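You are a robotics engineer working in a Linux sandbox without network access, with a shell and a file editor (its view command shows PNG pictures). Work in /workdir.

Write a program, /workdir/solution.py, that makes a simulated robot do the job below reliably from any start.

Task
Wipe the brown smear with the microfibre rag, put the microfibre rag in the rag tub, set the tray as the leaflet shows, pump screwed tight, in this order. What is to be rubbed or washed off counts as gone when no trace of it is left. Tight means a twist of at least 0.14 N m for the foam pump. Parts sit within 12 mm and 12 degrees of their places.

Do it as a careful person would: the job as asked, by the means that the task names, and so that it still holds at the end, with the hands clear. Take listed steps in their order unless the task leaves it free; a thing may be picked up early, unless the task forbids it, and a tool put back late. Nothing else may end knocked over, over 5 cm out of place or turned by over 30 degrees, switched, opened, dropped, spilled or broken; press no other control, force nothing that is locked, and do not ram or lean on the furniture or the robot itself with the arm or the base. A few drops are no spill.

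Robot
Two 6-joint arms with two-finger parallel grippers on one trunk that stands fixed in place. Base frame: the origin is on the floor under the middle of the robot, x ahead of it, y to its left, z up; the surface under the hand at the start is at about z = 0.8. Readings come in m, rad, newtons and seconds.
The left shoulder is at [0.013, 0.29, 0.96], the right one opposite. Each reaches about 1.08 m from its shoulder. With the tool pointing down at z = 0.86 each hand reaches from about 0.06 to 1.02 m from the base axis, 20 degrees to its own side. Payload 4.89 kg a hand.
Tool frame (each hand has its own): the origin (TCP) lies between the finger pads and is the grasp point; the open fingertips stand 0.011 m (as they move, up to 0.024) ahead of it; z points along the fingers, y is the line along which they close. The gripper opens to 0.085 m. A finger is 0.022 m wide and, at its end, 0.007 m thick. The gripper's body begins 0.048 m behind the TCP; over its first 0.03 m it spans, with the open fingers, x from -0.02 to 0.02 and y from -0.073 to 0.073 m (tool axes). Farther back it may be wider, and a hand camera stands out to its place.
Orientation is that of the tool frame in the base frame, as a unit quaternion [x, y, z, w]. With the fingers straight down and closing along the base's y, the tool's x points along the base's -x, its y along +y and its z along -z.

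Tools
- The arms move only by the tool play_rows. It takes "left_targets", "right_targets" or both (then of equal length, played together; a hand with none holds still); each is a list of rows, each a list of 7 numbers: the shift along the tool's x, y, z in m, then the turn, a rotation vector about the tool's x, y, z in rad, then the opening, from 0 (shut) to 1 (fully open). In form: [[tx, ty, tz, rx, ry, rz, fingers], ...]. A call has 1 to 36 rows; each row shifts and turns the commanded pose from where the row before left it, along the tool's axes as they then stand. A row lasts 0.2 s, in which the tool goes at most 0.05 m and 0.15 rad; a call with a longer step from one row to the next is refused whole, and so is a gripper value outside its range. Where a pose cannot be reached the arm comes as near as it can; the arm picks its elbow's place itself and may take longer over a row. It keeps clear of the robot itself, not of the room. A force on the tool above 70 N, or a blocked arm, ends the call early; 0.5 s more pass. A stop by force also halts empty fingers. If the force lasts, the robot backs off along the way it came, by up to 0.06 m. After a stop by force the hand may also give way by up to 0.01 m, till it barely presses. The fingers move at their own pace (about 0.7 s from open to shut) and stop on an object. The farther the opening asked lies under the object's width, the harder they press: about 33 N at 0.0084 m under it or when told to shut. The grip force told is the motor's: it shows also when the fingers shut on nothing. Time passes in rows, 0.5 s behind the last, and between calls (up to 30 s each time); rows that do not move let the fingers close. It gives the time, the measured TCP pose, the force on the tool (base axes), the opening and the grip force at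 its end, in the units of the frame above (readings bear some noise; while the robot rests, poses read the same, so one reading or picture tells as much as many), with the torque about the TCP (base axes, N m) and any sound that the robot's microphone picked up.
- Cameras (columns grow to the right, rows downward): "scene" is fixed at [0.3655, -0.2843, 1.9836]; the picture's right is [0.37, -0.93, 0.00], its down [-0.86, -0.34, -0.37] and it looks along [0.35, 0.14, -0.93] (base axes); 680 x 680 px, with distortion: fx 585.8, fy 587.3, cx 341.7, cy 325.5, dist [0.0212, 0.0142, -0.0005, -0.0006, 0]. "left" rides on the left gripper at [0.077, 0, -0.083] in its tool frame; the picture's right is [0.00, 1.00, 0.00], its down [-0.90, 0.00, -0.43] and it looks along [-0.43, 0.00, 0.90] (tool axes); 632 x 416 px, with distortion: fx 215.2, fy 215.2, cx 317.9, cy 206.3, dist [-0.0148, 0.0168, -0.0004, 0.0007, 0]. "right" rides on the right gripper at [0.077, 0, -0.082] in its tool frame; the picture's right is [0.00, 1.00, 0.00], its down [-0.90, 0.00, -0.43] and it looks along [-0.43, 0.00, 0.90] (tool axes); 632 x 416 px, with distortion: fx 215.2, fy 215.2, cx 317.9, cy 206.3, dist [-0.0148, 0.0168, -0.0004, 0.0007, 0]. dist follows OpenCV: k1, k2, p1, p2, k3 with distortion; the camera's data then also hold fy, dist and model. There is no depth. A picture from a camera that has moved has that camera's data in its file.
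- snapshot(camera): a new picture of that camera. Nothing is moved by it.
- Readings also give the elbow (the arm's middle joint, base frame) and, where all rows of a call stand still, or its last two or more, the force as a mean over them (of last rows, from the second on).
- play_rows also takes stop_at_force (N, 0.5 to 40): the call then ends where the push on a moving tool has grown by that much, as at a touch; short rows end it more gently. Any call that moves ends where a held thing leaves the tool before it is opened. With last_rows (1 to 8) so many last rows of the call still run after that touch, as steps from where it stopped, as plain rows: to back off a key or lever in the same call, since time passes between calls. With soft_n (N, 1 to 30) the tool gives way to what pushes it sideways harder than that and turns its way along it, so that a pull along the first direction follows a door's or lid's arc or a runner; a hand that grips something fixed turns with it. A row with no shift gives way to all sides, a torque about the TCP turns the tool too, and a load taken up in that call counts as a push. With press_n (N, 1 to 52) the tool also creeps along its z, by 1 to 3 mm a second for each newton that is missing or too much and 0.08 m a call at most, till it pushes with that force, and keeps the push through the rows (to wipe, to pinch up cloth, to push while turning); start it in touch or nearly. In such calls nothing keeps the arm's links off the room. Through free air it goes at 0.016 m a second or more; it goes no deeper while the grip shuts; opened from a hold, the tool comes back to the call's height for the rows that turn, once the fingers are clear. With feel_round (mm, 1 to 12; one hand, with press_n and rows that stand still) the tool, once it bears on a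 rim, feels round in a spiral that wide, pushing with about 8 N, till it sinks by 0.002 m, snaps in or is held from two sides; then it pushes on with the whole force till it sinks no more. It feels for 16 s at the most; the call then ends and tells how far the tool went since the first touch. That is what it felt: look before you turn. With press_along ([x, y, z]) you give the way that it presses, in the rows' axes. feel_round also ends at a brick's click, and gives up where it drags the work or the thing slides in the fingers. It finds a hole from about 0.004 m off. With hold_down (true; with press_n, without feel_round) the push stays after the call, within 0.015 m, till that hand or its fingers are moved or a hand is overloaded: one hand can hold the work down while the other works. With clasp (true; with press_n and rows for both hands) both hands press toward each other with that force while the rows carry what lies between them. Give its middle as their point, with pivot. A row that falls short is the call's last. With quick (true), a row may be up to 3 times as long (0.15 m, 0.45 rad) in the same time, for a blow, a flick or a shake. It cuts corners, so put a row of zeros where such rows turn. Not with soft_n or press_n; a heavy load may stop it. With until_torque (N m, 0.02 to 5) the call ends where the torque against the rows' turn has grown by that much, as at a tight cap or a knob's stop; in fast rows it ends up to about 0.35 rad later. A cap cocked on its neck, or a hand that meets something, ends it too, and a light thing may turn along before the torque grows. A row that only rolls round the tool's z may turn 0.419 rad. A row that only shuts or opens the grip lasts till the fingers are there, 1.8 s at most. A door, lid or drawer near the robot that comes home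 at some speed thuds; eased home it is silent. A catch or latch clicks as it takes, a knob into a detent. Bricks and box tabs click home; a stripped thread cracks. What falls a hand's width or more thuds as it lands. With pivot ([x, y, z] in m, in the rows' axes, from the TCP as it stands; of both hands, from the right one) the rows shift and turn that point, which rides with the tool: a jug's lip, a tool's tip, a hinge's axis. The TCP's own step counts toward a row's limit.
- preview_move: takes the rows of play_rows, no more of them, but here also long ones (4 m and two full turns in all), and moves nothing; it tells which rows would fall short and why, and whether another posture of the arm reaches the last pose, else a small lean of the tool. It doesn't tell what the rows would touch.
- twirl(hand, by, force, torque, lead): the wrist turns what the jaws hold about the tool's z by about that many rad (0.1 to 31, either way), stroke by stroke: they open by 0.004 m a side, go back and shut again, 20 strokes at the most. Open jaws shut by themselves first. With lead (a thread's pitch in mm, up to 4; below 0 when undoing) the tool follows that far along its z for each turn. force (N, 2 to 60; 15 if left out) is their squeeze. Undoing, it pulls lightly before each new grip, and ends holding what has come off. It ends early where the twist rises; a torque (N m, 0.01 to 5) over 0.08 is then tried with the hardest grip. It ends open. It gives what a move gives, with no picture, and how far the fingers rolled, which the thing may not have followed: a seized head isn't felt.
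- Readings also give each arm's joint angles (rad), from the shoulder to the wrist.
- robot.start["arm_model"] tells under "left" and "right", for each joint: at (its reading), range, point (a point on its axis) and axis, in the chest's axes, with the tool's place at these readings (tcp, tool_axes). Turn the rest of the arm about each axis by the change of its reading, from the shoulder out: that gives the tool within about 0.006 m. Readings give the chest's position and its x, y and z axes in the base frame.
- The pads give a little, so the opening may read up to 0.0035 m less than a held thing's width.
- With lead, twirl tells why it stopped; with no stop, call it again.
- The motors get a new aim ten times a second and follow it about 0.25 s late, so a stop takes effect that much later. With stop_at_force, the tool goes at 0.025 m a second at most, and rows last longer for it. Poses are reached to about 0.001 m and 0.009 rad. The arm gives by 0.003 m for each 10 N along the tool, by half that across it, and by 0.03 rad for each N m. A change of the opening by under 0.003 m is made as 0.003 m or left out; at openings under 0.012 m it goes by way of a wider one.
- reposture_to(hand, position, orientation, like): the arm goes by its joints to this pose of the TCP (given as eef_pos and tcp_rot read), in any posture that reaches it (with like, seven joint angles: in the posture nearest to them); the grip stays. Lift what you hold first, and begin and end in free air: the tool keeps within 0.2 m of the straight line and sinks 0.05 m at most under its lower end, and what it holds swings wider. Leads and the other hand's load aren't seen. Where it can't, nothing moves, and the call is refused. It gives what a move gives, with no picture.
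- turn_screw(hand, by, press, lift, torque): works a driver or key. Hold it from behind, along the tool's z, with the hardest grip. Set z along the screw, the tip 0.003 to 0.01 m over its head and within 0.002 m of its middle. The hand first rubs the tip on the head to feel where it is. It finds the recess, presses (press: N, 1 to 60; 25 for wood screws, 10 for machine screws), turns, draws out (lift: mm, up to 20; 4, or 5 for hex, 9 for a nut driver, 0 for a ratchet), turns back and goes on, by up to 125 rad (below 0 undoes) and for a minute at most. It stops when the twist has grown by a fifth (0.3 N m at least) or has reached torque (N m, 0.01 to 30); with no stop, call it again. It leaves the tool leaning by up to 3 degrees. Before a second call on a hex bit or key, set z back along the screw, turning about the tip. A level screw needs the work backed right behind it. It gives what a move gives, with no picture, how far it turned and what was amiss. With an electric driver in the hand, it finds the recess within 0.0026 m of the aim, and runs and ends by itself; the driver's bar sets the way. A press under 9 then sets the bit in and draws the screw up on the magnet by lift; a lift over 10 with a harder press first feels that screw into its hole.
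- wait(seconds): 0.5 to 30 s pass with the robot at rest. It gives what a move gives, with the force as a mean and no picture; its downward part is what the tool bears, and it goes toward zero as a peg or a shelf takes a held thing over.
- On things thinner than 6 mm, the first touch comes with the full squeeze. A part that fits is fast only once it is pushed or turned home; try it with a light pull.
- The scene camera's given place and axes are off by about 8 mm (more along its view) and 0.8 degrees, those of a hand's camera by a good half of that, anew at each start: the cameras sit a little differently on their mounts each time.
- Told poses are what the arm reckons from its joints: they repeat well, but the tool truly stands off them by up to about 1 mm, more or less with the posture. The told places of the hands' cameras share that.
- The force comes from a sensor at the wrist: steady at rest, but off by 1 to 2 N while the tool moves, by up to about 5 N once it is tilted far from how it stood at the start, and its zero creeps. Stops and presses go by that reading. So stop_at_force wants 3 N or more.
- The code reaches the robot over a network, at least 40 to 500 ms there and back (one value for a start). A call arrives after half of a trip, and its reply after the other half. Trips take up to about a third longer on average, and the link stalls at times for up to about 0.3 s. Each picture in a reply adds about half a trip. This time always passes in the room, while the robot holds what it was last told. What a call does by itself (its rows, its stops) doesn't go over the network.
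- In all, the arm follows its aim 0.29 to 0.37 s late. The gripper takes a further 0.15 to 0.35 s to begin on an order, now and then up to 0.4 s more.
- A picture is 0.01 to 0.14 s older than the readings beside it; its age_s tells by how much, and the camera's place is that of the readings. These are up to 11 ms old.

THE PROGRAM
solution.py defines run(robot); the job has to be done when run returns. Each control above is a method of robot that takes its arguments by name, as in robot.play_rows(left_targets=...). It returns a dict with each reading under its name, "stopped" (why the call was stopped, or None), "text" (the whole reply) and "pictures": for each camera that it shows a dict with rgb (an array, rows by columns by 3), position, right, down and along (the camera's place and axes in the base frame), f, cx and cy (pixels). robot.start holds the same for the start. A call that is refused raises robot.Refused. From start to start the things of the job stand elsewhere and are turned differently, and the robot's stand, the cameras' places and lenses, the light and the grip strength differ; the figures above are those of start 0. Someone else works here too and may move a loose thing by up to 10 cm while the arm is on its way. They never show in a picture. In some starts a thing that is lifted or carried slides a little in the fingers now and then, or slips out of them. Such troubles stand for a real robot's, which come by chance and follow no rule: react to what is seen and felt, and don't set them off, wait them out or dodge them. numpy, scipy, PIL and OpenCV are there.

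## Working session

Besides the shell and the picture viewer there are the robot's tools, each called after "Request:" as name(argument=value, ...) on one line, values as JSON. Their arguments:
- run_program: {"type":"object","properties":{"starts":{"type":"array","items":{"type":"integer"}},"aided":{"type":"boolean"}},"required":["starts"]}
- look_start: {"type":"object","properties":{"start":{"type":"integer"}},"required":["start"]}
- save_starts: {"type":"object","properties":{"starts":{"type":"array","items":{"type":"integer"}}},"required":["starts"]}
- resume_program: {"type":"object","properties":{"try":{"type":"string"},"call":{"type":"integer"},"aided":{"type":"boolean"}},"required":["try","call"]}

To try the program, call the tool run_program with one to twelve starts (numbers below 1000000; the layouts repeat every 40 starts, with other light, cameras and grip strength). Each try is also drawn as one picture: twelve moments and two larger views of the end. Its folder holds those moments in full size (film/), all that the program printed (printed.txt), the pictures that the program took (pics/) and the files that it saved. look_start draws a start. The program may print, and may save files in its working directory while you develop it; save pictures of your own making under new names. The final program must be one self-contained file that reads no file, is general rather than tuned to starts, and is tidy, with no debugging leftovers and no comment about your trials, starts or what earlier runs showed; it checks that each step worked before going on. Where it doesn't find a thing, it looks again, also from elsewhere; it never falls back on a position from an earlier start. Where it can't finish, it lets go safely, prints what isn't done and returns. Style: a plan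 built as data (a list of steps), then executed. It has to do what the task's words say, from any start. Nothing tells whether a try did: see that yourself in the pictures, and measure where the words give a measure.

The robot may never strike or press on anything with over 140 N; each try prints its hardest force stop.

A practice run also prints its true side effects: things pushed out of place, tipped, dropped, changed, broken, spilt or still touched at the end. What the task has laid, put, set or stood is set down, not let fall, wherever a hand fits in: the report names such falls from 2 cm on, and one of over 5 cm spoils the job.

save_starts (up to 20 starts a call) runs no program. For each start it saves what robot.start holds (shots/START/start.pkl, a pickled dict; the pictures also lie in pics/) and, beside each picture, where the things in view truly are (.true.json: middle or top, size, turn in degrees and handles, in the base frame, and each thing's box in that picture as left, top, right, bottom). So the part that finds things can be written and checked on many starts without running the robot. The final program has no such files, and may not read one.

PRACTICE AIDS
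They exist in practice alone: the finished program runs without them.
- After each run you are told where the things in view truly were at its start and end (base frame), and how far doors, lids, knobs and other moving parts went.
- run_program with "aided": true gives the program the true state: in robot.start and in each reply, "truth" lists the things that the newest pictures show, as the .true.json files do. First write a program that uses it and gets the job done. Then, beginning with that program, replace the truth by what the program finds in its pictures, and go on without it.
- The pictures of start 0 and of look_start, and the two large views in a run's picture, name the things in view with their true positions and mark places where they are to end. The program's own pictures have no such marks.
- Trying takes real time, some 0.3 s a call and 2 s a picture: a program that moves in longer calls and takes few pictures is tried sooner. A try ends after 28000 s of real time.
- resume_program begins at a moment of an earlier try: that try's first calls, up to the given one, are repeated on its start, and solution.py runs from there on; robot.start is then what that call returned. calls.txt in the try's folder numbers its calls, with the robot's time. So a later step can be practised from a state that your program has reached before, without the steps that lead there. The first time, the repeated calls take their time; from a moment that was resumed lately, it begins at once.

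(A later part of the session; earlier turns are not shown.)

```bash
cd /workdir; cat src/g_planning.py
```

```text
# ------------------------------------------------------------------ planning

STAND_OFF, LIFT, FINGER_ROOM, NUDGING_OPENING = 0.085, 0.04, 0.0045, 0.013
ANY_SIDE = np.radians(np.arange(0, 360, 15))
ENDS, SIDES = np.radians([0, 180]), np.radians([90, 270])
NO_LOAD = np.zeros((0, 4))
PARKED = {"left": shift(0.33, 0.25, 1.12) @ DOWN, "right": shift(0.36, -0.42, 1.12) @ DOWN}
PARKED_BALLS = {hand: Posture(hand, tool).balls(FULL_OPENING) for hand, tool in PARKED.items()}
# A cover is hooked over one side of the rim at a slant, drawn against it and levelled: its poses over its seat.
HOOKING = np.array([shift(0.027 + aside, 0, height) @ spin("y", slant) @ shift(-0.027) for aside, height, slant in (
    (.007, .021, .26), (.007, .01, .26), (-.002, .007, .26), (-.002, .0045, .26), (-.001, .0045, 0))])
COLLAR_GRIP, COLLAR_WIDTH, COLLAR_OPENING = shift(z=0.124) @ DOWN, 0.0366, 0.052


class Setback(Exception):
    """Something went wrong that another try may mend."""


class NoWay(Setback):
    """A hand has no free way to where it should go, and has not moved."""


class Grasps:
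    """The ways to grip a kind of thing, as tool poses in its frame.

    Each grip gives its width, the turns about z that it allows, the height of the fingers'
    lowest corner, how far they reach past the thing's axis, and a cost.
    """

    def __init__(self, kind, squeeze, *grips):
        self.squeeze, found = squeeze, []
        for width, turns, low, bite, cost in grips:
            turn, tilt = (a.ravel() for a in np.meshgrid(turns, np.radians(np.arange(-110, 111, 10))))
            height = low + bite * np.abs(np.cos(tilt)) + 0.011 * np.abs(np.sin(tilt))
            poses = shift(z=height) @ spin("z", turn) @ spin("y", tilt) @ DOWN @ shift(z=bite - fingertip(width))
            balls = apply(poses[:, None] @ shift(z=-np.linspace(0, 0.06, 7)), hand_balls(width + 2 * FINGER_ROOM))
            gaps = np.min([part.distance(balls.reshape(-1, 3)) for part in MODELS[kind].solids], axis=0)
            poses = poses[(gaps.reshape(balls.shape[:-1]) - BALL_RADII[:balls.shape[2]]).min((1, 2)) > 0.002]
            found.append((poses, np.full(len(poses), width), np.full(len(poses), cost)))
        self.poses, self.widths, self.costs = (np.concatenate(column) for column in zip(*found))


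GRASPS = {
    "bottle": Grasps("bottle", .012, (.054, ANY_SIDE, .064, .01, 0), (.054, ANY_SIDE, .04, .012, .1)),
    "pump": Grasps("pump", .012, (COLLAR_WIDTH, ANY_SIDE, .09, .009, 0), (COLLAR_WIDTH, ANY_SIDE, .093, .005, .8),
                   (.025, ANY_SIDE, .127, .006, 2.5), (.0314, ANY_SIDE, .143, .006, 3),
                   (.0044, ANY_SIDE, .042, .004, 4)),
    "dish": Grasps("dish", .007, (.055, SIDES, .0035, .004, 0), (.078, ENDS, .0035, .004, .2)),
    "soap": Grasps("soap", .007, (.0376, SIDES, .0135, .003, 0), (.0596, ENDS, .0135, .003, .1)),
    "glass": Grasps("glass", .005, (.05, ANY_SIDE, .05, .012, 0)),
    "cover": Grasps("cover", .004, (.058, ANY_SIDE, .0035, .004, 0)),
    "block": Grasps("block", .009, (.042, SIDES, .005, .006, 0), (.042, SIDES, .014, .004, 2)),
    **dict.fromkeys(("orange", "blue", "pink"), Grasps(
        "pink", .009, (.027, ANY_SIDE, .042, .012, 0), (.027, ANY_SIDE, .04, .005, .3)))}
STEADYING = Grasps("bottle", .012, *((.054, ANY_SIDE, low, .007, 0) for low in (.034, .041, .058)))

Transfer = namedtuple("Transfer", "cost hand grasp width goal")
NO_TRANSFER = Transfer(np.inf, None, None, None, None)


class Goal:
    """Where a thing is to go: any of some poses on a support or on the counter, `sink` deep within it."""

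    def __init__(self, places, support=None, sink=0.0):
        self.places, self.support, self.sink, self.rise = places, support, sink, sink + 0.025

    @property
    def poses(self):
        return self.places if self.support is None else self.support.pose @ self.places

    def met_by(self, thing):
        misses = np.array([thing.model.error(thing.pose, where) for where in self.poses])
        angle = {"pump": 0.22, "bottle": 0.09}.get(thing.kind, 0.135)
        return not thing.lost and (misses < [0.007, angle]).all(1).any()


def gazing(target, yaw, pitch, distance):
    """Tool poses whose camera sees a point, clear of the fingers, along `yaw` and `pitch` from straight down."""
    eyes = pose(target) @ spin("z", yaw) @ spin("y", -pitch) @ shift(z=distance) @ DOWN
    return eyes @ spin("y", 0.22) @ shift(-0.077, 0, 0.083)


def strain(hand, *tools):
    """The cost of how near to its limits the arm comes in the given batches of poses."""
    ease = np.min([Posture(hand, batch).ease for batch in np.broadcast_arrays(*tools)], axis=0)
    return np.where(ease > 0, 1.5 * (1 - ease) ** 2, np.inf)


def station_strain(hand, tools, rise):
    """The cost of gripping or letting go in these poses, of standing off from them and of rising."""
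    slant = lean(tools @ DOWN)
    return (strain(hand, tools, tools @ shift(z=-STAND_OFF), shift(z=rise) @ tools)
            + np.where(slant < 1.45, 0.6 * slant * (1 + slant), np.inf) + 0.4 * (-tools[..., 2, 0]).clip(0))


def crowding(gaps, room=0.015):
    """The cost of gaps to obstacles (the last axis) that are less than `room`."""
    return np.where(gaps.min(-1) > 0.001, np.sum((1 - gaps / room).clip(0) ** 2, -1), np.inf)


def apart(balls, others):
    """How far each set of one arm's balls stays from all the given sets of the other's."""
    big = BALL_RADII > 0.02
    gaps = cdist(balls[..., big, :].reshape(-1, 3), others[..., big, :].reshape(-1, 3))
    gaps = (gaps - np.resize(BALL_RADII[big], gaps.shape[1])).min(1)
    return (gaps.reshape(balls[..., big, 0].shape) - BALL_RADII[big]).min(-1)


class Planner:
    """Chooses grasps, resting places, viewpoints and ways that keep clear of the scene."""

    def __init__(self, scene, arms):
        self.scene, self.arms = scene, arms

    def gaps(self, hand, tools, width, but=()):
        """How far the arm would stay from the counter, the walls, each thing and, last, the other arm when parked."""
        balls = Posture(hand, tools).balls(width)
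        return np.concatenate([self.scene.gaps(balls, 1.1 * BALL_RADII - 0.0007, but),
                               (apart(balls, PARKED_BALLS[other(hand)])[..., None] / 3 - 0.008).clip(max=FAR)], -1)

    def detour(self, hand, tools):
        """The cost of getting from where the hand is to these poses."""
        here = self.arms.tool(hand)
        return (0.15 * np.abs(Posture(hand, tools).roll - Posture(hand, here).roll)
                + norm(tools[..., :3, 3] - here[:3, 3]))

    def station_crowding(self, hand, tools, widths, rise, but, support=None):
        """The cost of what the hand comes near to at a grasp. It may come close to what the thing rests on."""
        rooms = [0.004, 0.015, 0.015, *(0.004 if thing in (support, self.scene["tray"]) else 0.015
                                        for thing in self.scene.known(but)), 0.015]
        opened = tools[:, None] @ shift(z=-np.array([0, 0.02, 0.05, STAND_OFF]))
        shut = shift(z=[0, rise / 2, rise]) @ tools[:, None]
        widths = np.minimum(widths[:, None] + np.repeat([2 * FINGER_ROOM, 0], [4, 3]), FULL_OPENING)
        return 2 * crowding(self.gaps(hand, np.concatenate([opened, shut], 1), widths, but).min(1), np.array(rooms))

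    def transfer(self, thing, start, goal):
        """The cheapest way to take a thing from a pose to a goal in a single grasp."""
        grasps, goals, best = GRASPS[thing.kind], goal.poses, NO_TRANSFER
        for hand in HANDS:
            picks = start @ grasps.poses
            first = grasps.costs + station_strain(hand, picks, LIFT) + 0.3 * self.detour(hand, picks)
            usable = np.flatnonzero(first < best.cost)
            places = goals[:, None] @ grasps.poses[usable]
            costs = first[usable] + station_strain(hand, places, goal.rise)
            costs += 0.05 * np.abs(Posture(hand, places).roll - Posture(hand, picks[usable]).roll)
            live = costs.min(0) < best.cost
            if not live.any():
                continue
            tried = usable[live]
            costs[:, live] += self.station_crowding(hand, picks[tried], grasps.widths[tried], LIFT, [thing])
            order = np.argsort(costs.ravel())
            for chunk in np.split(order, range(150, 1501, 150))[:-1]:
                place, k = np.unravel_index(chunk[costs.ravel()[chunk] < best.cost], costs.shape)
                if len(k):
                    widths = grasps.widths[usable[k]]
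                    totals = costs[place, k] + self.station_crowding(
                        hand, places[place, k], widths, goal.rise, [thing, *thing.riders], goal.support)
                    n = totals.argmin()
                    if totals[n] < best.cost:
                        best = Transfer(totals[n], hand, grasps.poses[usable[k[n]]], widths[n], goal)
        return best

    def placement(self, hand, thing, goal):
        """Which of a goal's poses the held thing is best brought to. The pump is held out to the other hand."""
        tools = shift(z=0.003) @ goal.poses @ inverse(thing.pose) @ self.arms.tool(hand)
        widths = np.full(len(tools), self.arms.width(hand))
        costs = (station_strain(hand, tools, goal.rise) + self.detour(hand, tools)
                 + self.station_crowding(hand, tools, widths, goal.rise, [thing, *thing.riders], goal.support))
        if thing.kind == "pump" and goal.support:
            costs += 2 * (0.3 + SIDE[hand] * tools[:, 1, 2]).clip(0)
        if np.isinf(costs.min()) and (goal.support or len(costs) > 1):
            raise Setback(f"{thing} cannot be set down there as it is held")
        return costs.argmin()

    def way_out(self, hand, thing):
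        """The shift that draws a lifted thing out from under what overhangs it. Mostly none is needed."""
        shares = np.linspace(0, 1, 13)[:, None]
        if self.scene.gaps(apply(pose(0.06 * shares * UP) @ thing.pose, thing.model.shell), 0.0, [thing]).min() > 0.002:
            return np.eye(4)
        draws = np.multiply.outer([0, 0.06, 0.09, 0.12], SPOKES[::2]).reshape(-1, 1, 3)
        moves = pose(np.concatenate([draws * shares, draws + 0.06 * shares * UP], 1))
        tools = moves @ self.arms.tool(hand)
        gaps = np.concatenate([self.scene.gaps(apply(moves @ thing.pose, thing.model.shell), 0.0, [thing]),
                               self.gaps(hand, tools, self.arms.width(hand), [thing])], -1)
        costs = np.sum((1 - gaps / 0.012).clip(0) ** 4, (1, 2)) + strain(hand, tools).max(1) + norm(draws[:, 0])
        return pose(draws[costs.argmin(), 0])

    def hooking(self, hand, cover, glass, seat):
        """The tool's poses for hooking the held cover over a glass, best on the side away from the camera."""
        sides = spin("z", ANY_SIDE[::2])[:, None]
        tools = seat @ sides @ HOOKING @ inverse(sides) @ inverse(cover.pose) @ self.arms.tool(hand)
        costs = (strain(hand, tools).max(1) + np.sum((seat @ sides)[:, 0, :3, 0] * tools[:, -1, :3, 0], -1)
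                 + crowding(self.gaps(hand, tools, self.arms.width(hand), [cover, glass]).min(1)))
        return tools[costs.argmin()]

    def free_spots(self, thing, towards, count):
        """Roomy points of the counter near a given one, well away from the smear and from each other."""
        spots = GRID[::8, ::8].reshape(-1, 2)
        spots = spots[self.scene.on_counter(spots, thing.model.reach + 0.03) & (spots[:, 0] > 0.4)]
        size = thing.model.reach if thing.kind in ("pump", "block") or not thing.upright else 0.03
        room = self.scene.gaps(np.c_[spots, np.full(len(spots), COUNTER + 0.02)][:, None], size + 0.04, [thing])
        costs = norm(spots - towards[:2]) + 0.5 * crowding(room[:, 1:] + 0.025, 0.06).clip(max=20)
        costs += 9.0 * (cdist(spots, self.scene.smear[::10]) < RAG_SWEEP + size + 0.01).any(1)
        for _ in range(count):
            spot = spots[costs.argmin()]
            costs += norm(spots - spot) < 0.12
            yield spot

    def resting_poses(self, model, rests, spot, turns):
        """Poses of a thing on a spot of the counter, in each of some ways to rest, turned all round."""
        poses = (spin("z", np.linspace(0, 2 * np.pi, turns, endpoint=False))[:, None] @ rests).reshape(-1, 4, 4)
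        return model.grounded(pose(np.r_[spot, 0] - model.middle(poses)) @ poses, COUNTER)

    def relay(self, thing, goal):
        """The cheapest transfer to a resting place from which the goal can be reached, costed with that."""
        best = NO_TRANSFER
        for spot in self.free_spots(thing, (thing.middle + 2 * goal.poses[0, :3, 3]) / 3 * [0.7, 1, 1], 2):
            for rest in self.resting_poses(thing.model, thing.rests, spot, 8 if thing.model.symmetry else 1):
                first = self.transfer(thing, thing.pose, Goal(rest[None]))
                if first.cost < best.cost:
                    cost = first.cost + self.transfer(thing, rest, goal).cost
                    best = first._replace(cost=cost) if cost < best.cost else best
        return best

    def opening(self, hand, tool, width):
        """The opening with which the fingers best keep clear of a thing and its neighbours."""
        widths = np.minimum(width + 2 * np.linspace(0.013, FINGER_ROOM, 5), FULL_OPENING)
        tools = np.broadcast_to(tool @ shift(z=-np.array([0, 0.02, 0.05])), (5, 3, 4, 4))
        return widths[np.argmin(np.sum((1 - self.gaps(hand, tools, widths[:, None]).min(1) / 0.012).clip(0) ** 2, -1))]

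    def stance(self, hand, points, width, yaws=ANY_SIDE, but=()):
        """The cost and the orientation, leaning as little as may be, that best bring the tool to all the points."""
        yaw, tilt, side = (a.ravel() for a in np.meshgrid(yaws, np.radians([0, 8, 16, 24, 32]), ANY_SIDE[::3]))
        turns = pose(turn=tilt[:, None] * SPOKES[(side / ROUND[1]).round().astype(int)]) @ spin("z", yaw) @ DOWN
        tools = pose(points) @ turns[:, None]
        costs = (strain(hand, tools, shift(z=0.16) @ tools).max(1) + 4 * tilt ** 2 + 12 * turns[:, 2, 1] ** 2
                 + crowding(self.gaps(hand, tools, width, but)[..., 1:].min(1), 0.03) + self.detour(hand, tools[:, 0]))
        return costs.min(), turns[costs.argmin()]

    def nudging(self, thing):
        """The hand, and the tool's first and last pose, for pushing a thing to where it can be gripped."""
        model, options = thing.model, [(np.inf, None, None)]
        clear = Goal(self.resting_poses(model, thing.rests, next(self.free_spots(thing, thing.middle, 1)), 8))
        behind = np.arange(0.12, 0, -0.001)[:, None]
        for yaw in heading(thing.pose[:3, 0 if thing.upright else 1]) + ANY_SIDE[::2]:
            ahead = spin("z", yaw)[:3, 0]
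            points = np.r_[thing.middle[:2], model.lowest(thing.pose) + 0.008] - behind * ahead
            gaps = np.min([part.distance(apply(inverse(thing.pose), points)) for part in model.solids], axis=0)
            first = points[np.argmax(gaps < 0.025)] + (fingertip(NUDGING_OPENING) - 0.003) * UP
            for length in (0.03, 0.06, 0.09):
                moved = pose(np.linspace(0, length, 10)[:, None] * ahead) @ thing.pose
                room = self.scene.gaps(apply(moved, model.shell), 0.0, [thing])
                if np.any(room < room[0].clip(max=0) - 0.003):
                    break
                onward = self.transfer(thing, moved[-1], clear).cost + 20 * length
                for hand, aside in product(HANDS, (-0.009, 0, 0.009)) if np.isfinite(onward) else ():
                    way = first + aside * np.cross(UP, ahead) + np.linspace(0, length + 0.013, 6)[:, None] * ahead
                    cost, turn = self.stance(hand, way, NUDGING_OPENING, yaw + ANY_SIDE[::6], [thing])
                    cost += crowding(self.gaps(hand, pose(way[0]) @ turn, NUDGING_OPENING)[1:]) + 10 * abs(aside)
                    options.append((cost + onward, hand, pose(way[[0, -1]]) @ turn))
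        cost, hand, tools = min(options, key=lambda option: option[0])
        if np.isinf(cost):
            raise Setback(f"there is no way to grip {thing}")
        return hand, tools

    def steadying(self, bottle):
        """The cost, the hand and the tool pose that best steady a bottle while the other hand screws the pump on."""
        def profile(balls):
            return np.stack([norm(balls[..., :2] - bottle[:2, 3]), balls[..., 2]], -1).reshape(-1, 2)

        but, options = [self.scene["bottle"], self.scene["pump"]], []
        above = bottle @ shift(z=0.017) @ spin("z", ANY_SIDE[::2]) @ COLLAR_GRIP
        swept = apply(shift(z=[0, 0.015, 0.03, 0.05]) @ above[0], hand_balls(COLLAR_OPENING))
        radii = BALL_RADII[:swept.shape[1]]
        for hand in HANDS:
            driver, tools = other(hand), bottle @ STEADYING.poses
            costs = (station_strain(hand, tools, 0.0) + strain(driver, above, shift(z=STAND_OFF - 0.01) @ above).min()
                     + crowding(self.gaps(driver, above, COLLAR_OPENING, but).min(0))
                     + self.station_crowding(hand, tools, STEADYING.widths, 0.0, but))
            balls = Posture(hand, tools).balls(0.054)
            between_arms = apart(balls, Posture(driver, above).balls(COLLAR_OPENING))
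            between_hands = (cdist(profile(balls), profile(swept)) - np.tile(radii, len(swept))).min(1)
            between_hands = (between_hands.reshape(len(tools), -1) - BALL_RADII).min(1)
            costs += 3 * crowding(np.c_[between_arms - 0.02, 3 * between_hands + 0.012], 0.05)
            options.append((costs.min(), hand, tools[costs.argmin()]))
        return min(options, key=lambda option: option[0])

    def viewpoint(self, hands, target, sides, pitch, distance, but=()):
        """A hand and a tool pose whose camera sees a point from about one of the given sides and this pitch."""
        side, slope, far, flip = (a.ravel() for a in np.meshgrid(
            ANY_SIDE, pitch + np.array([-0.17, 0, 0.17]), distance + np.array([0, 0.06, 0.12]), ENDS))
        tools = gazing(target, side + np.pi - flip, slope * np.cos(flip), far)
        eyes = apply(tools, np.array([[0.077, 0, -0.083]]))
        sight = target + (eyes - target) * np.linspace(0.05, 0.6, 12)[:, None]
        costs = (np.abs(wrap(side[:, None] - sides)).min(1) ** 2 + 4 * (slope - pitch) ** 2 + 4 * (far - distance)
                 + 2.0 * (self.scene.gaps(sight, 0.004, but)[:, 3:].min(-1) < 0))
        options = []
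        for hand in hands:
            totals = (costs + strain(hand, tools) + self.detour(hand, tools)
                      + crowding(self.gaps(hand, tools, FULL_OPENING) - 0.012, 0.025))
            if len(hands) == 1:
                between_arms = apart(Posture(hand, tools).balls(FULL_OPENING), self.arms.balls(other(hand)))
                totals += crowding(between_arms[:, None] - 0.05, 0.05)
            options.append((totals.min(), hand, tools[totals.argmin()]))
        cost, hand, tool = min(options, key=lambda option: option[0])
        if np.isinf(cost):
            raise NoWay("no camera can be brought there")
        return hand, tool

    def ways(self, hand, start, end, count):
        """Random ways that rise, cross in a bow (some drawn in toward the robot) while the tool turns, and sink."""
        low = min(start[2, 3], end[2, 3])
        height = low + np.where(np.arange(count) < 16, 0.02 * np.arange(count), RANDOM.uniform(0, 0.3, count))
        wild = np.arange(count)[:, None] >= 16
        share = np.linspace(0, 1, 25)
        places = start[:3, 3] + share[:, None] * (end - start)[:3, 3] + np.zeros((count, 1, 3))
        bows = wild * (RANDOM.normal(size=(count, 2)) * 0.09 - RANDOM.random((count, 1)) ** 3 * [0.25, 0])
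        places[..., :2] += (4 * share * (1 - share))[:, None] * bows[:, None]
        places[..., 2] = height[:, None].clip(start[2, 3]) * (1 - share) + height[:, None].clip(end[2, 3]) * share
        *_, z, w = Rotation.from_matrix((end @ inverse(start))[:3, :3]).as_quat()
        unrolled = Posture(hand, start).roll - Posture(hand, end).roll
        yaw = unrolled + wrap(2 * np.arctan2(z, w) - unrolled)
        tilt = turn_of(inverse(start) @ spin("z", -yaw) @ end)
        pauses = wild * RANDOM.random((2, count, 1)) * np.array([0.4, 0.75])[:, None, None]
        yawed, tilted = ((share - pauses * RANDOM.random(pauses.shape)) / (1 - pauses)).clip(0, 1)
        crossing = spin("z", yawed * yaw) @ start @ pose(turn=tilted[..., None] * tilt)
        crossing[..., :3, 3] = places
        legs = np.linspace(0, 1, 4, endpoint=False)[:, None, None]
        return np.concatenate([start + legs * (crossing[:, :1] - start), crossing,
                               end + legs[::-1] * (crossing[:, -1:] - end)], 1)

    def route(self, hand, end, load=NO_LOAD, but=()):
        """Poses, one row apart, that take the tool and its load (balls in its frame) clear of all to a pose."""
        start, width = self.arms.tool(hand), max(self.arms.opening[hand], min(self.arms.width(hand), FULL_OPENING))
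        radii = np.r_[BALL_RADII, load[:, 3]]
        for count in (50, 200, 200, 200):
            ways = self.ways(hand, start, end, count)
            posture = Posture(hand, ways)
            balls = posture.balls(width)
            gaps = np.concatenate([self.scene.gaps(np.concatenate([balls, apply(ways, load[:, :3])], -2), radii, but),
                                   apart(balls, self.arms.balls(other(hand)))[..., None] / 2 - 0.012], -1)
            least = np.minimum(gaps[:, :1], gaps[:, -1:]).clip(max=0.012) - 0.003
            free = ((gaps > least).all((1, 2)) & (posture.ease > posture.ease[0, 0].clip(max=0) - 0.1).all(1)
                    & (np.abs(np.diff(posture.roll)) < 1.5).all(1))
            lengths = norm(np.diff(ways[..., :3, 3], axis=1)) + 0.1 * np.abs(np.diff(posture.roll))
            heights = ways[:, 1:, 2, 3] - COUNTER
            burden = (1 + 60 * np.sum((1 - gaps[:, 1:] / 0.033).clip(0) ** 2, -1) + (1 - posture.ease[:, 1:]) ** 2
                      + (20 * (heights - heights.min()) if len(load) else 40 * (0.14 - heights).clip(0)))
            costs = np.where(free, np.sum(lengths * burden, 1), np.inf)
            if free.any():
                way = ways[costs.argmin()]
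                legs = (way[:5], 0.022), (way[4:-4], ROW_SHIFT), (way[-5:], 0.022)
                return np.concatenate([way[:1], *(paced(leg, pace)[1:] for leg, pace in legs
                                                  if not np.allclose(leg[0], leg[-1], atol=1e-4))])
        raise NoWay(f"no free way for the {hand} hand")
```

```bash
cd /workdir; cat src/f_scene.py
```

```text
# ------------------------------------------------------------------ the scene

FAR, RAG_SWEEP = 0.04, 0.08
DOUBTFUL, CONVINCING, SMEAR_FITS = 0.0, 0.3, 0.45
HEAD = 0.152 * UP
LIGHT_KINDS = MODELS.keys() - {"tray", "tub", "leaflet", "stand", "pump"}
SLIDING, WIDE_REACHES = freedom([0.008, 0.008, 0], [0, 0, 0.18]), (10, 7, 5, 3, 2, 2)
GRID_STEP = 0.003
GRID = np.stack([*np.meshgrid(np.arange(0.15, 1.4, GRID_STEP), np.arange(-1.05, 0.85, GRID_STEP), indexing="ij")], -1)


class Thing:
    """A thing of the job: where it is believed to be, and what is known of its label.

    It is `lost` when a picture has shown that it is no longer there.
    """

    def __init__(self, name, kind):
        self.name, self.kind, self.model = name, kind, MODELS[kind]
        self.pose, self.lost = None, True
        self.riders = []
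        self.reaches = WIDE_REACHES if self.model.reach > 0.1 else (5, 3, 2, 2)
        self.votes = np.zeros(len(ROUND))

    def __str__(self):
        return "the " + self.name

    @property
    def middle(self):
        return self.model.middle(self.pose)

    @property
    def upright(self):
        return lean(self.pose) < 0.35

    @property
    def rests(self):
        """The ways in which it may be set down: upright if it is, or else in any way that it can lie."""
        return self.model.rests[1:] if self.kind == "pump" else self.model.rests[:1 if self.upright else None]

    def move_to(self, where):
        """Believe the thing, with all that rides on it, to have been moved to a new pose."""
        for rider in self.riders:
            rider.move_to(where @ inverse(self.pose) @ rider.pose)
        self.pose, self.lost = where, False

    def play(self, views=1):
        """The motions by which the believed pose may be wrong.

        Things slide and turn where they rest. A cover may sit cocked on its glass.
        The pump may lie anyhow, but that takes two views to tell.
        """
        if self.kind == "cover" and self.pose[2, 3] > COUNTER + 0.04:
            return freedom(0.003, [0.15, 0.15, 0])
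        if self.kind == "pump" and views > 1:
            return freedom(0.004, [0.1, 0.1, 0], self.pose[:3, :3])
        turns = self.model.symmetry > 1 or self.model.reach > 0.1 or not self.upright
        return freedom([0.004, 0.004, 0], [0, 0, turns * min(0.15, 0.006 / self.model.reach)])

    def find_front(self, evidence):
        """Add what the views show of the label or nozzle to what was seen before, and turn the pose to it."""
        if not self.model.label and self.kind != "pump":
            return
        for entry in evidence:
            votes = (label_votes if self.model.label else nozzle_votes)(entry, self.pose)
            self.votes = self.votes + votes * (0.2 / norm(entry.view.eye - self.middle)) ** 2
        turn = front_of(self.votes)[0] - np.pi
        self.pose, self.votes = self.pose @ spin("z", turn), np.roll(self.votes, -round(turn / ROUND[1]))


class Scene:
    """All that is known of the counter and the things on it."""

    def __init__(self, kinds):
        self.things = {name: Thing(name, kind) for name, kind in kinds.items()}
        self.low, self.high = np.array([0.2, -1.0]), np.array([1.2, 0.8])
        self.smear = np.zeros((0, 2))

    def __getitem__(self, name):
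        return self.things[name]

    def known(self, but=()):
        return [thing for thing in self.things.values() if thing.pose is not None and thing not in but]

    def on_counter(self, points, inset=0.0):
        x, y, low, high = points[..., 0], points[..., 1], self.low + inset, self.high - inset
        return (x > low[0]) & (x < high[0]) & (y > low[1]) & (y < high[1])

    def solids(self, but=()):
        return [(part, thing.pose) for thing in self.known(but) for part in thing.model.solids]

    def gaps(self, centres, radii, but=()):
        """For each set of balls, how far it stays from the counter, the walls and each thing."""
        found = [centres[..., 2] - COUNTER, self.high[0] - centres[..., 0], self.high[1] - centres[..., 1]]
        found = [(gap - radii).min(-1) for gap in found]
        for thing in self.known(but):
            gap = np.broadcast_to(radii + FAR, centres.shape[:-1]).copy()
            near = norm(centres - thing.middle) < thing.model.reach + gap
            local = apply(inverse(thing.pose), centres[near])
            gap[near] = np.min([part.distance(local) for part in thing.model.solids], axis=0)
            found.append((gap - radii).min(-1))
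        return np.stack(found, -1).clip(max=FAR)

    def plan_view(self, views, picture, level=COUNTER, but=None):
        """The mean over the views of `picture(view)` at the grid's points, where it is seen."""
        points = np.concatenate([GRID, np.full(GRID.shape[:2] + (1,), level)], -1)
        screens = [] if but is None else self.solids(but)
        total, weight = 0.0, 1e-3
        for view in views:
            pixels = view.project(points)
            seen = sampled((~(view.unseen | covered(view, screens, 3))).astype(np.float32), pixels) > 0.99
            seen = seen / norm(points - view.eye) ** 3
            total, weight = total + seen * sampled(picture(view), pixels), weight + seen
        return total / weight, weight > 0.1

    def patch_of(self, views, paints, level, but):
        """The grid's points in the largest patch that has these paints."""
        chance = self.plan_view(views, lambda view: view.chance(paints), level, but)[0]
        inside = (chance > 0.4) & self.on_counter(GRID, 0.02)
        inside = cv2.morphologyEx(inside.astype(np.uint8), cv2.MORPH_OPEN, np.ones((3, 3)))
        count, patches = cv2.connectedComponents(cv2.dilate(inside, np.ones((5, 5))))
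        sizes = np.bincount(patches[inside > 0], minlength=count + 1)
        return GRID[(patches == sizes.argmax()) & (inside > 0)]

    def locate_smear(self, views):
        """Lay the smear's outline where the counter is darker within it than round it. Gives how well it fits."""
        dark, seen = self.plan_view(views, lambda view: view.shade.clip(0, 0.4) * view.chance(GROUND), but=())
        corners = (SMEAR_OUTLINE[:, ::-1] / GRID_STEP + 40.5).astype(np.int32)
        shape = cv2.fillConvexPoly(np.zeros((81, 81), np.float32), corners, 1)
        rim = cv2.dilate(shape, np.ones((13, 13))) - shape
        darker = (dark / 0.2 - 1) * (seen & self.on_counter(GRID, 0.04))
        fit = cv2.filter2D(darker, -1, shape / shape.sum() - rim / rim.sum())
        centre = GRID.reshape(-1, 2)[fit.argmax()]
        if fit.max() > SMEAR_FITS:
            self.smear = centre + (np.argwhere(shape) - 40) * GRID_STEP
        return fit.max()

    def traces(self, view):
        """The points on and round the smear's place that look darker than the counter next to them."""
        shade = view.shade.clip(0)
        spots = cv2.morphologyEx(shade, cv2.MORPH_TOPHAT, np.ones((35, 35))) > 0.11
        spots &= ~(view.unseen | covered(view, self.solids(), 5))
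        spots = cv2.morphologyEx(spots.astype(np.uint8), cv2.MORPH_OPEN, np.ones((2, 3)))
        points = view.on_level(view.camera.pixels[spots > 0], COUNTER)[:, :2]
        return points[cdist(points, self.smear[::3]).min(1) < 0.008]

    def measure_counter(self, views):
        """Find the counter's four edges; walls stand at the far one and the left one."""
        rises = np.zeros((2,) + GRID.shape[:2])
        for view in views:
            light, seen = self.plan_view([view], lambda view: view.light)
            seen = cv2.erode(seen.astype(np.uint8), np.ones((5, 5)))
            rises += seen * np.clip(np.gradient(blurred(light, 1.0)), -0.04, 0.04)
        for axis, places, splits in ((0, GRID[:, 0, 0], (0.5, 1.0)), (1, GRID[0, :, 1], (-0.6, 0.45))):
            rise = rises[axis].sum(1 - axis)
            self.low[axis] = places[np.argmax(rise * (places < splits[0]))]
            self.high[axis] = places[np.argmin(rise * (places > splits[1]))]

    def agreement(self, thing, view):
        """How well a view from near and above bears out the believed pose, and how much of the thing it would show."""
        pixel, sight = view.project(thing.middle), view.eye - thing.middle
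        if norm(sight) > min(0.5, 2 * sight[2]) or np.any((pixel < 0) | (pixel > view.camera.shape[::-1])):
            return 0.0, 0.0
        return np.ravel(scores(self.evidence(thing, [view], thing.pose), thing.pose[None]))

    def review(self, view, but=()):
        """Check the things of the job against a new view, and follow those that were moved."""
        for thing in self.known([*but, self["stand"], self["leaflet"]]):
            score, sight = self.agreement(thing, view)
            if sight > 0.6 and (thing.lost or score < DOUBTFUL
                                and backing(self.evidence(thing, [view], thing.pose), thing.pose) < UNBACKED):
                self.track(thing, view)

    def locate(self, thing, views, within=np.inf, tumbled=False):
        """Search the views for a thing, also where it was, and say whether it is found."""
        where, score = self.search(thing, views, within, tumbled)
        hinted = bool(score > CONVINCING / 2)
        starts = [where] * hinted + [thing.pose] * (thing.pose is not None)
        if starts:
            thing.move_to(starts[0])
            evidence = self.evidence(thing, views, thing.pose)
            where, backed = best_fit(evidence, starts, thing.play(len(views)), thing.reaches)
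            if tumbled and len(views) > 1 and thing.kind in LIGHT_KINDS and backed < 0.8:
                where, backed = propped(evidence, where, backed, thing.reaches)
            found = score > CONVINCING or backed > (UNBACKED if hinted else WELL_BACKED)
            thing.move_to(where if found else starts[-1])
            thing.lost, thing.votes = not found, np.zeros(len(ROUND))
            thing.find_front(evidence)
        return not thing.lost

    def rivals(self, thing):
        """The things that may hide a thing or take up its place. The pump may lie across flat ones."""
        return [rival for rival in self.known([thing, self["tray"]])
                if not rival.lost and (thing.kind != "pump" or rival.middle[2] > COUNTER + 0.02)]

    def evidence(self, thing, views, where=None):
        """The views' evidence of a thing, less what other things would hide of it in a pose, or else anywhere."""
        def hides(part, place, eye):
            return where is None or (norm((place @ part.middle)[:3, 3] - eye) < norm(thing.model.middle(where) - eye)
                                     and apply(place, part.corners)[:, 2].max() > thing.model.middle(where)[2])

        parts = [(part, rival.pose) for rival in self.rivals(thing) for part in rival.model.solids]
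        found = []
        for view in views:
            masked = covered(view, [entry for entry in parts if hides(*entry, view.eye)])
            if thing.kind in ("pump", "bottle"):
                masked &= view.chance([thing.model.key]) < 0.5
            if where is None:
                masked |= ~self.on_counter(view.on_level(view.camera.pixels, COUNTER))
            found.append(Evidence(view, thing.model, masked, 0.3 * (where is None)))
        return found

    def plausible(self, thing, poses):
        """Whether the thing would be on the counter in these poses, and not inside another."""
        middles = thing.model.middle(poses)
        if thing.name == "leaflet":
            return self.on_counter(middles) & (poses[:, 0, 0] > 0.85) & (poses[:, 0, 3] > self["tray"].middle[0])
        harmless = self.known(self.rivals(thing))
        return self.on_counter(middles) & (self.gaps(middles[:, None], 0.005, harmless).min(-1) > 0)

    def search(self, thing, views, within=np.inf, tumbled=False):
        """Look for a thing in the views, within a distance of where it was. Gives its pose and score."""
        model, evidence = thing.model, self.evidence(thing, views)
        tumbled |= thing.name == "pump"

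        def allowed(poses):
            near = thing.pose is None or norm((model.middle(poses) - thing.middle)[:, :2]) < within
            return self.plausible(thing, poses) & near

        rests = model.rests if tumbled else model.rests[:1]
        poses = np.concatenate([proposals(entry, rests, COUNTER, 3000 // len(views)) for entry in evidence])
        poses = poses[allowed(poses)]
        if not len(poses):
            return None, -1.0
        size = 0.004 + 0.08 * model.reach
        where = climb(evidence, poses[::1 + len(poses) // 800], freedom([size, size, 0], [0, 0, 0.3]), allowed)
        tray = self["tray"]
        if thing is not tray and norm((model.middle(where) - tray.middle)[:2]) < 0.14:
            where = shift(z=TRAY_FLOOR) @ where
        if thing.name == "stand":
            where = best_fit(evidence, where @ spin("z", ROUND[:90:9]), SLIDING, WIDE_REACHES)[0]
        if thing.name in ("stand", "leaflet"):
            shakes = 0.6 * RANDOM.normal(size=(int(200 * model.reach), 6)) @ freedom([size, size, 0], [0, 0, 0.17]).T
            where = best_fit(evidence, [where, *nudged(where, shakes, model.centre)], SLIDING, WIDE_REACHES)[0]
        elif thing is tray:
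            where = marks_aligned(views, where)
        elif thing.name != "pump" and lean(where) > 0.35:
            turned = nudged(where, [0, 0, 0, 0, 0, np.pi], model.centre)
            starts = [start @ shift(z=0.012 * k) for k in (0, -1, 1, -2, 2) for start in (where, turned)]
            where = best_fit(self.evidence(thing, views, where), starts, SLIDING, WIDE_REACHES)[0]
        elif thing.name == "pump" and len(views) > 1:
            head = where[:3, :3] @ HEAD + where[:3, 3]
            heads = head + np.multiply.outer(np.linspace(-0.03, 0.1, 14), views[-1].eye - head)[:, None]
            turns = Rotation.random(150, rng=RANDOM).as_rotvec()
            poses = np.concatenate([[where], (pose(heads, turns) @ pose(-HEAD)).reshape(-1, 4, 4)])
            where = climb(evidence, poses, freedom(0.005, 0.2), lambda p: model.lowest(p) > COUNTER - 0.004, 9)
        return where, scores(evidence, where[None])[0][0]

    def track(self, thing, view, glimpse=0.0):
        """Follow a thing that should be about where it was, and say whether it is still known.

        A view that would show less of it than the share `glimpse` is not enough to give it up.
        """
        evidence, start = self.evidence(thing, [view], thing.pose), thing.pose
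        sight = scores(evidence, start[None])[1][0]
        if sight < 0.15 or (thing.lost and thing.kind == "pump"):
            return not thing.lost

        def starts():
            yield start
            yield climb(evidence, start[None].repeat(6, 0), 2 * thing.play())
            where, score = self.search(thing, [view], within=0.14)
            if score > CONVINCING:
                yield where

        where, backed = best_fit(evidence, starts(), thing.play(), thing.reaches, 0.2 * (not thing.lost))
        moved = norm(thing.model.middle(where) - thing.middle)
        if backed < (WELL_BACKED if thing.lost or moved > 0.012 else UNBACKED):
            thing.lost = thing.lost or sight > glimpse
            return not thing.lost
        if moved > 0.012:
            print(f"{thing} is {moved:.3f} m from where it was")
            thing.move_to(where)
            thing.votes = np.zeros(len(ROUND))
        thing.pose, thing.lost = where, moved > 0.012 and thing.kind == "pump"
        thing.find_front(evidence)
        return not thing.lost

    def track_in_hand(self, thing, views):
        """Measure how a held thing sits. It is only taken to have slid or turned where that fits clearly better.

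        The first view is that of the hand which holds it.
        """
        evidence, tool, reaches = [Evidence(view, thing.model) for view in views], views[0].tool, (6, 4, 3, 2)
        where, backed = best_fit(evidence, [thing.pose], freedom([0.0015, 0.0015, 0], 0), reaches)
        slides = RANDOM.normal(size=(24, 6)) @ freedom([0.006, 0, 0.006], [0, 0.15, 0], tool[:3, :3]).T
        slides *= np.linspace(0, 1.5, len(slides))[:, None]
        starts = nudged(thing.pose, slides, apply(inverse(thing.pose), tool[None, :3, 3])[0])
        askew = 0.005 if len(views) == 1 else 0.02
        play = freedom([0.002, 0.0006, 0.002], [askew, 0.03, askew], tool[:3, :3])
        slid, better = best_fit(evidence, starts, play, reaches, 0.2)
        if max(backed, better) > UNBACKED:
            thing.move_to(slid if better > backed + 0.07 * (thing.kind != "pump") else where)
            thing.find_front(evidence)
```

```bash
cd /workdir; cat src/h_skills.py
```

```text
# ------------------------------------------------------------------ skills

HANGING_RAG = np.array([(0, 0, .04, .045)] + [(x, y, .075, .03) for x in (-.04, .04) for y in (-.025, .025)])
SWEEP = [np.array([x, y, COUNTER]) for x, y in (
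    (.6, -.3), (.9, -.3), (.9, -.6), (.6, -.65), (.4, -.35), (.6, .1), (.9, .1), (.85, .35), (.5, .3))]
TOUCH, COSTLY, RELAY_COST = 4.0, 3.5, 1.5
DITHERS = 0.002 * np.array([(0, 0), (1, 0), (-1, 0), (0, 1), (0, -1), (1, 1), (-1, -1), (1, -1), (-1, 1)])


def near(first, second, distance, angle):
    step = inverse(first) @ second
    return norm(step[:3, 3]) < distance and norm(turn_of(step)) < angle


class Worker:
    """Looking, taking, carrying and setting down, each checked as it is done.

    One hand works at a time: `hand` holds the thing `held` in the pose `grip`, or the rag.
    """

    def __init__(self, robot, kinds):
        self.arms, self.scene = Arms(robot), Scene(kinds)
        self.planner = Planner(self.scene, self.arms)
        self.hand = self.held = self.grip = self.origin = None
        self.has_rag = False

    def carried(self, hand):
        return [self.held, *self.held.riders] if self.held and hand == self.hand else []

    def after_move(self, stopped):
        """Keep track of what is held. Passes on why the move was stopped."""
        thing, slipped = self.held, "left the tool" in (stopped or "")
        if thing:
            thing.move_to(self.arms.tool(self.hand) @ self.grip)
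            if slipped or not self.arms.grips(self.hand):
                thing.move_to(thing.model.grounded(thing.pose, COUNTER))
                thing.lost, self.held = True, None
                raise Setback(f"{thing} has slipped out of the fingers")
        if self.has_rag and (slipped or self.arms.width(self.hand) < 0.0012):
            self.has_rag = False
            raise Setback("the rag has slipped out of the fingers")
        return stopped

    def go(self, hand, *targets, **options):
        return self.after_move(self.arms.go(hand, *targets, **options))

    def travel(self, hand, end):
        """Take a hand, with what it holds, through free air to a pose."""
        carried = self.carried(hand)
        shells = [apply(inverse(self.arms.tool(hand)) @ thing.pose, thing.model.shell) for thing in carried]
        load = np.vstack([HANGING_RAG if self.has_rag and hand == self.hand else NO_LOAD]
                         + [np.c_[shell, np.zeros(len(shell))] for shell in shells])
        if near(self.arms.tool(hand), end, 0.002, 0.02):
            return
        stopped = self.after_move(self.arms.follow(hand, self.planner.route(hand, end, load, carried)))
        if stopped or not near(self.arms.tool(hand), end, 0.015, 0.06):
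            raise Setback(f"the {hand} hand did not get where it should ({stopped})")

    def make_way_for(self, hand):
        self.travel(other(hand), PARKED[other(hand)])

    def look(self, hand):
        view = self.arms.view(hand)
        self.scene.review(view, but=self.carried(self.hand))
        return view

    def inspect(self, target, sides=ANY_SIDE, pitch=0.15, distance=0.3, but=()):
        """Bring a free hand's camera to look at a point."""
        busy = self.held or self.has_rag
        hand, tool = self.planner.viewpoint([other(self.hand)] if busy else HANDS, target, sides, pitch, distance, but)
        if not busy:
            self.make_way_for(hand)
        self.travel(hand, tool)
        return self.look(hand)

    def find(self, thing):
        """Look for a thing from three sides where it was, or else all over the counter. Gives the last views."""
        for spot in [None] * (thing.pose is not None) + SWEEP:
            thing.lost = True
            if spot is None or self.scene.locate(thing, [self.inspect(spot, pitch=0.3)], tumbled=True):
                views = [self.inspect(thing.middle, side, 0.5, 0.22, [thing]) for side in np.radians([180, 300, 60])]
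                if self.scene.locate(thing, views, tumbled=True):
                    return views
        raise Setback(f"{thing} is nowhere to be seen")

    def read_label(self, thing):
        """Look at a labelled thing from the side till it is clear which way it faces."""
        for k in range(3):
            if not thing.model.label or not thing.upright or thing.lost or front_of(thing.votes)[1] < 0.06:
                return
            edges = heading(-thing.pose[:3, 0]) + np.array([-1, 1]) * (np.radians(thing.model.label[3]) + 0.5 * k)
            self.scene.track(thing, self.inspect(thing.middle, edges, 0.8, 0.2, [thing]))

    def approach(self, thing, transfer):
        """Stand off from a grasp and look. Says whether the thing is as the grasp was planned for."""
        hand, tool = transfer.hand, thing.pose @ transfer.grasp
        self.make_way_for(hand)
        self.arms.opening[hand] = self.planner.opening(hand, tool, transfer.width)
        self.travel(hand, tool @ shift(z=-STAND_OFF))
        return self.scene.track(thing, self.look(hand)) and near(tool, thing.pose @ transfer.grasp, 0.008, 0.1)

    def close_on(self, hand, thing, tool, width, squeeze):
        """Advance from the stand-off and grip a thing, or back off again if it is not there."""
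        self.arms.go(hand, tool @ shift(z=-STAND_OFF), tool @ shift(z=-0.065), pace=0.02)
        trouble = self.arms.go(hand, tool, pace=0.005, stop_at_force=TOUCH)
        opening = self.arms.opening[hand]
        if not trouble:
            self.arms.set_fingers(hand, width - squeeze)
            if self.arms.grips(hand) and abs(self.arms.width(hand) - width) < 0.005:
                return
            trouble = f"the fingers stand {self.arms.width(hand):.4f} m apart"
        self.withdraw(hand, opening)
        raise Setback(f"{thing} was not gripped: {trouble}")

    def withdraw(self, hand, opening):
        self.arms.set_fingers(hand, opening)
        self.arms.go(hand, self.arms.tool(hand) @ shift(z=-STAND_OFF), pace=0.025)

    def take(self, thing, transfer):
        hand = transfer.hand
        self.close_on(hand, thing, thing.pose @ transfer.grasp, transfer.width, GRASPS[thing.kind].squeeze)
        self.hand, self.held, self.grip = hand, thing, inverse(transfer.grasp)
        self.origin = thing.pose
        for support in self.scene.known():
            support.riders = [rider for rider in support.riders if rider is not thing]
        self.go(hand, shift(z=LIFT) @ self.arms.tool(hand), pace=0.015)
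        self.check_grip(self.look(hand))
        drawn = self.planner.way_out(hand, thing) @ self.arms.tool(hand)
        if not near(drawn, self.arms.tool(hand), 0.002, 0.02):
            self.go(hand, drawn, pace=0.01)

    def check_grip(self, *views):
        """Measure how the held thing sits in the fingers."""
        self.scene.track_in_hand(self.held, views)
        self.grip = inverse(views[0].tool) @ self.held.pose

    def side_views(self):
        """A view of the held thing by the other hand's camera, from beyond the fingers, if one can be had."""
        tool, views = self.arms.tool(self.hand), []
        sides = heading(np.multiply.outer([-1, 1], tool[:3, 1]) + tool[:3, 2])
        with suppress(NoWay):
            views.append(self.inspect(self.held.middle, sides, 1.0, 0.2, [self.held]))
        self.make_way_for(self.hand)
        return views

    def hover(self, goal):
        """Bring the held thing over a goal as both are seen from there. Gives the pose it is to sink to."""
        hand, thing = self.hand, self.held
        for _ in range(4):
            place = self.planner.placement(hand, thing, goal)
            self.travel(hand, shift(z=goal.rise) @ goal.poses[place] @ inverse(self.grip))
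            views = [self.look(hand)]
            if goal.support and thing.kind == "pump":
                views += self.side_views()
            self.check_grip(*views)
            if goal.support and not all([self.scene.track(goal.support, view, 0.5) for view in views]):
                raise Setback(f"{goal.support} is not where it was")
            if near(shift(z=goal.rise) @ goal.poses[place], thing.pose, 0.01, 0.1):
                return goal.poses[place]
        raise Setback(f"{thing} does not stay still in the fingers")

    def lower(self, goal, where):
        """Lower the held thing till it bears, trying round its place if it catches. Says whether it is down."""
        hand, thing, tool = self.hand, self.held, where @ inverse(self.grip)
        hooked = thing.kind == "cover" and goal.support
        slack = 0.03 if not goal.support else 0.012 if not goal.sink else 0.0085 if thing.kind == "pump" else 0.006
        if hooked:
            first, *rest = self.planner.hooking(hand, thing, goal.support, where)
            self.go(hand, first, pace=0.012)
            self.go(hand, *rest, pace=0.002, stop_at_force=2 * TOUCH)
            self.go(hand, shift(z=0.004) @ tool, pace=0.002, stop_at_force=TOUCH)
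        else:
            self.go(hand, shift(z=goal.rise - 0.005) @ tool, shift(z=goal.sink + 0.008) @ tool, pace=0.012)
        for k, dither in enumerate(DITHERS if goal.sink and not hooked else DITHERS[:1]):
            height = thing.pose[2, 3] - where[2, 3] + 0.005
            if k:
                self.go(hand, shift(z=0.005) @ self.arms.tool(hand), shift(*dither, height) @ tool, pace=0.005)
            pace = 0.002 + max(height - 0.025, 0) / 40
            if not self.go(hand, shift(*dither, -0.014) @ tool, pace=pace, stop_at_force=TOUCH) and goal.support:
                print(f"nothing bears {thing} at its place")
                break
            if thing.pose[2, 3] - where[2, 3] < slack:
                return True
            print(f"{thing} has caught {thing.pose[2, 3] - where[2, 3]:.3f} m above its place")
        self.go(hand, shift(z=goal.rise) @ tool, pace=0.015)
        return False

    def put(self, goal):
        """Set the held thing down at a goal, let go and see how it stands. On the counter the pump may roll away."""
        hand, thing = self.hand, self.held
        for _ in range(3):
            where = self.hover(goal)
            if self.lower(goal, where):
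                break
        else:
            if goal.support:
                goal.support.lost = True
            raise Setback(f"{thing} will not go down into its place")
        thing.move_to(where)
        self.held, thing.lost = None, thing.kind == "pump" and not goal.support
        if goal.support:
            goal.support.riders.append(thing)
        self.withdraw(hand, self.planner.opening(hand, self.arms.tool(hand), self.arms.width(hand)))
        self.scene.track(thing, self.look(hand))

    def bring(self, thing, goal):
        """Bring a thing to a goal, by way of a resting place where one grasp cannot do it."""
        for _ in range(8):
            for needed in (goal.support, thing):
                if needed and needed.lost:
                    self.find(needed)
            if goal.support and not goal.support.upright:
                raise Setback(f"{goal.support} has fallen over")
            self.read_label(thing)
            if goal.met_by(thing):
                return
            transfer = self.planner.transfer(thing, thing.pose, goal)
            if transfer.cost > COSTLY:
                relay = self.planner.relay(thing, goal)
                transfer = relay if relay.cost + RELAY_COST < transfer.cost else transfer
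            if np.isfinite(transfer.cost):
                self.move(thing, transfer)
            else:
                self.make_room_for(thing, goal)
        raise Setback(f"{thing} does not end up in its place")

    def move(self, thing, transfer):
        if self.approach(thing, transfer):
            self.take(thing, transfer)
            self.put(transfer.goal)

    def make_room_for(self, thing, goal):
        """Put aside a loose thing that keeps the fingers from a thing or its goal, or else push it into the open."""
        hemmed_in = np.isinf(self.planner.transfer(thing, thing.pose, self.aside(thing, 1)).cost)
        spot = thing.middle if hemmed_in else goal.poses[0, :3, 3]
        seated = [rider for support in self.scene.known() for rider in support.riders]
        for neighbour in sorted(self.scene.known([thing, *seated]), key=lambda rival: norm(rival.middle - spot)):
            if neighbour.kind in GRASPS and norm(neighbour.middle - spot) < 0.12:
                transfer = self.planner.transfer(neighbour, neighbour.pose, self.aside(neighbour, 2))
                if np.isfinite(transfer.cost):
                    self.move(neighbour, transfer)
                    return
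        if not hemmed_in:
            raise Setback(f"there is no way to bring {thing} to its place")
        self.nudge(thing)

    def nudge(self, thing):
        hand, (first, last) = self.planner.nudging(thing)
        self.make_way_for(hand)
        self.arms.opening[hand] = NUDGING_OPENING
        self.travel(hand, shift(z=STAND_OFF) @ first)
        thing.lost, blocked = True, self.go(hand, first, pace=0.005, stop_at_force=TOUCH)
        if not blocked:
            self.go(hand, last, pace=0.005, stop_at_force=TOUCH)
        self.go(hand, pose(STAND_OFF * UP - 0.1 * (last - first)[:3, 3]) @ self.arms.tool(hand), pace=0.02)
        if blocked:
            raise Setback(f"the fingers do not get behind {thing}")

    def aside(self, thing, count):
        """A goal on the free counter near a thing. One that is held may also lie as it was found."""
        rests = [*thing.rests, self.origin] if self.held and lean(self.origin) > 1.2 else thing.rests
        turns = 24 if self.held else 8
        return Goal(np.concatenate([self.planner.resting_poses(thing.model, np.array(rests), spot, turns)
                                    for spot in self.planner.free_spots(thing, thing.middle, count)]))

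    def drag(self, thing, way):
        """Draw the tray or the tub over the counter, with the fingers inside its leading wall."""
        start, ahead = thing.middle, way / norm(way)
        points = thing.pose[:3, 3] + 0.034 * UP + np.arange(0, 0.2, 0.001)[:, None] * ahead
        gaps = thing.model.solids[0].distance(apply(inverse(thing.pose), points - 0.02 * UP))
        first, last = points[np.argmax(gaps < 0.028)], points[np.argmax(gaps < 0.011)] + way
        options = [(*self.planner.stance(hand, [first], 0.03, heading(way) + ENDS), hand) for hand in HANDS]
        cost, turn, hand = min(options, key=lambda option: option[0])
        if np.isinf(cost):
            raise Setback(f"there is no way to reach into {thing}")
        self.make_way_for(hand)
        self.arms.opening[hand] = 0.03
        self.travel(hand, pose(first + 0.06 * UP) @ turn)
        if self.scene.track(thing, self.look(hand)) and norm(thing.middle - start) < 0.008:
            self.go(hand, pose(first) @ turn, pace=0.005, stop_at_force=TOUCH)
            last[2] = self.arms.tool(hand)[2, 3] + 0.001
            if last[2] - fingertip(0.03) < COUNTER + thing.model.height - 0.004:
                self.go(hand, pose(last) @ turn, pace=0.005, stop_at_force=15)
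                thing.move_to(shift(*(way + self.arms.tool(hand)[:3, 3] - last)[:2]) @ thing.pose)
            self.go(hand, pose(0.1 * UP - 0.01 * ahead) @ self.arms.tool(hand), pace=0.02)
            self.scene.track(thing, self.look(hand))
        return thing.middle - start
```

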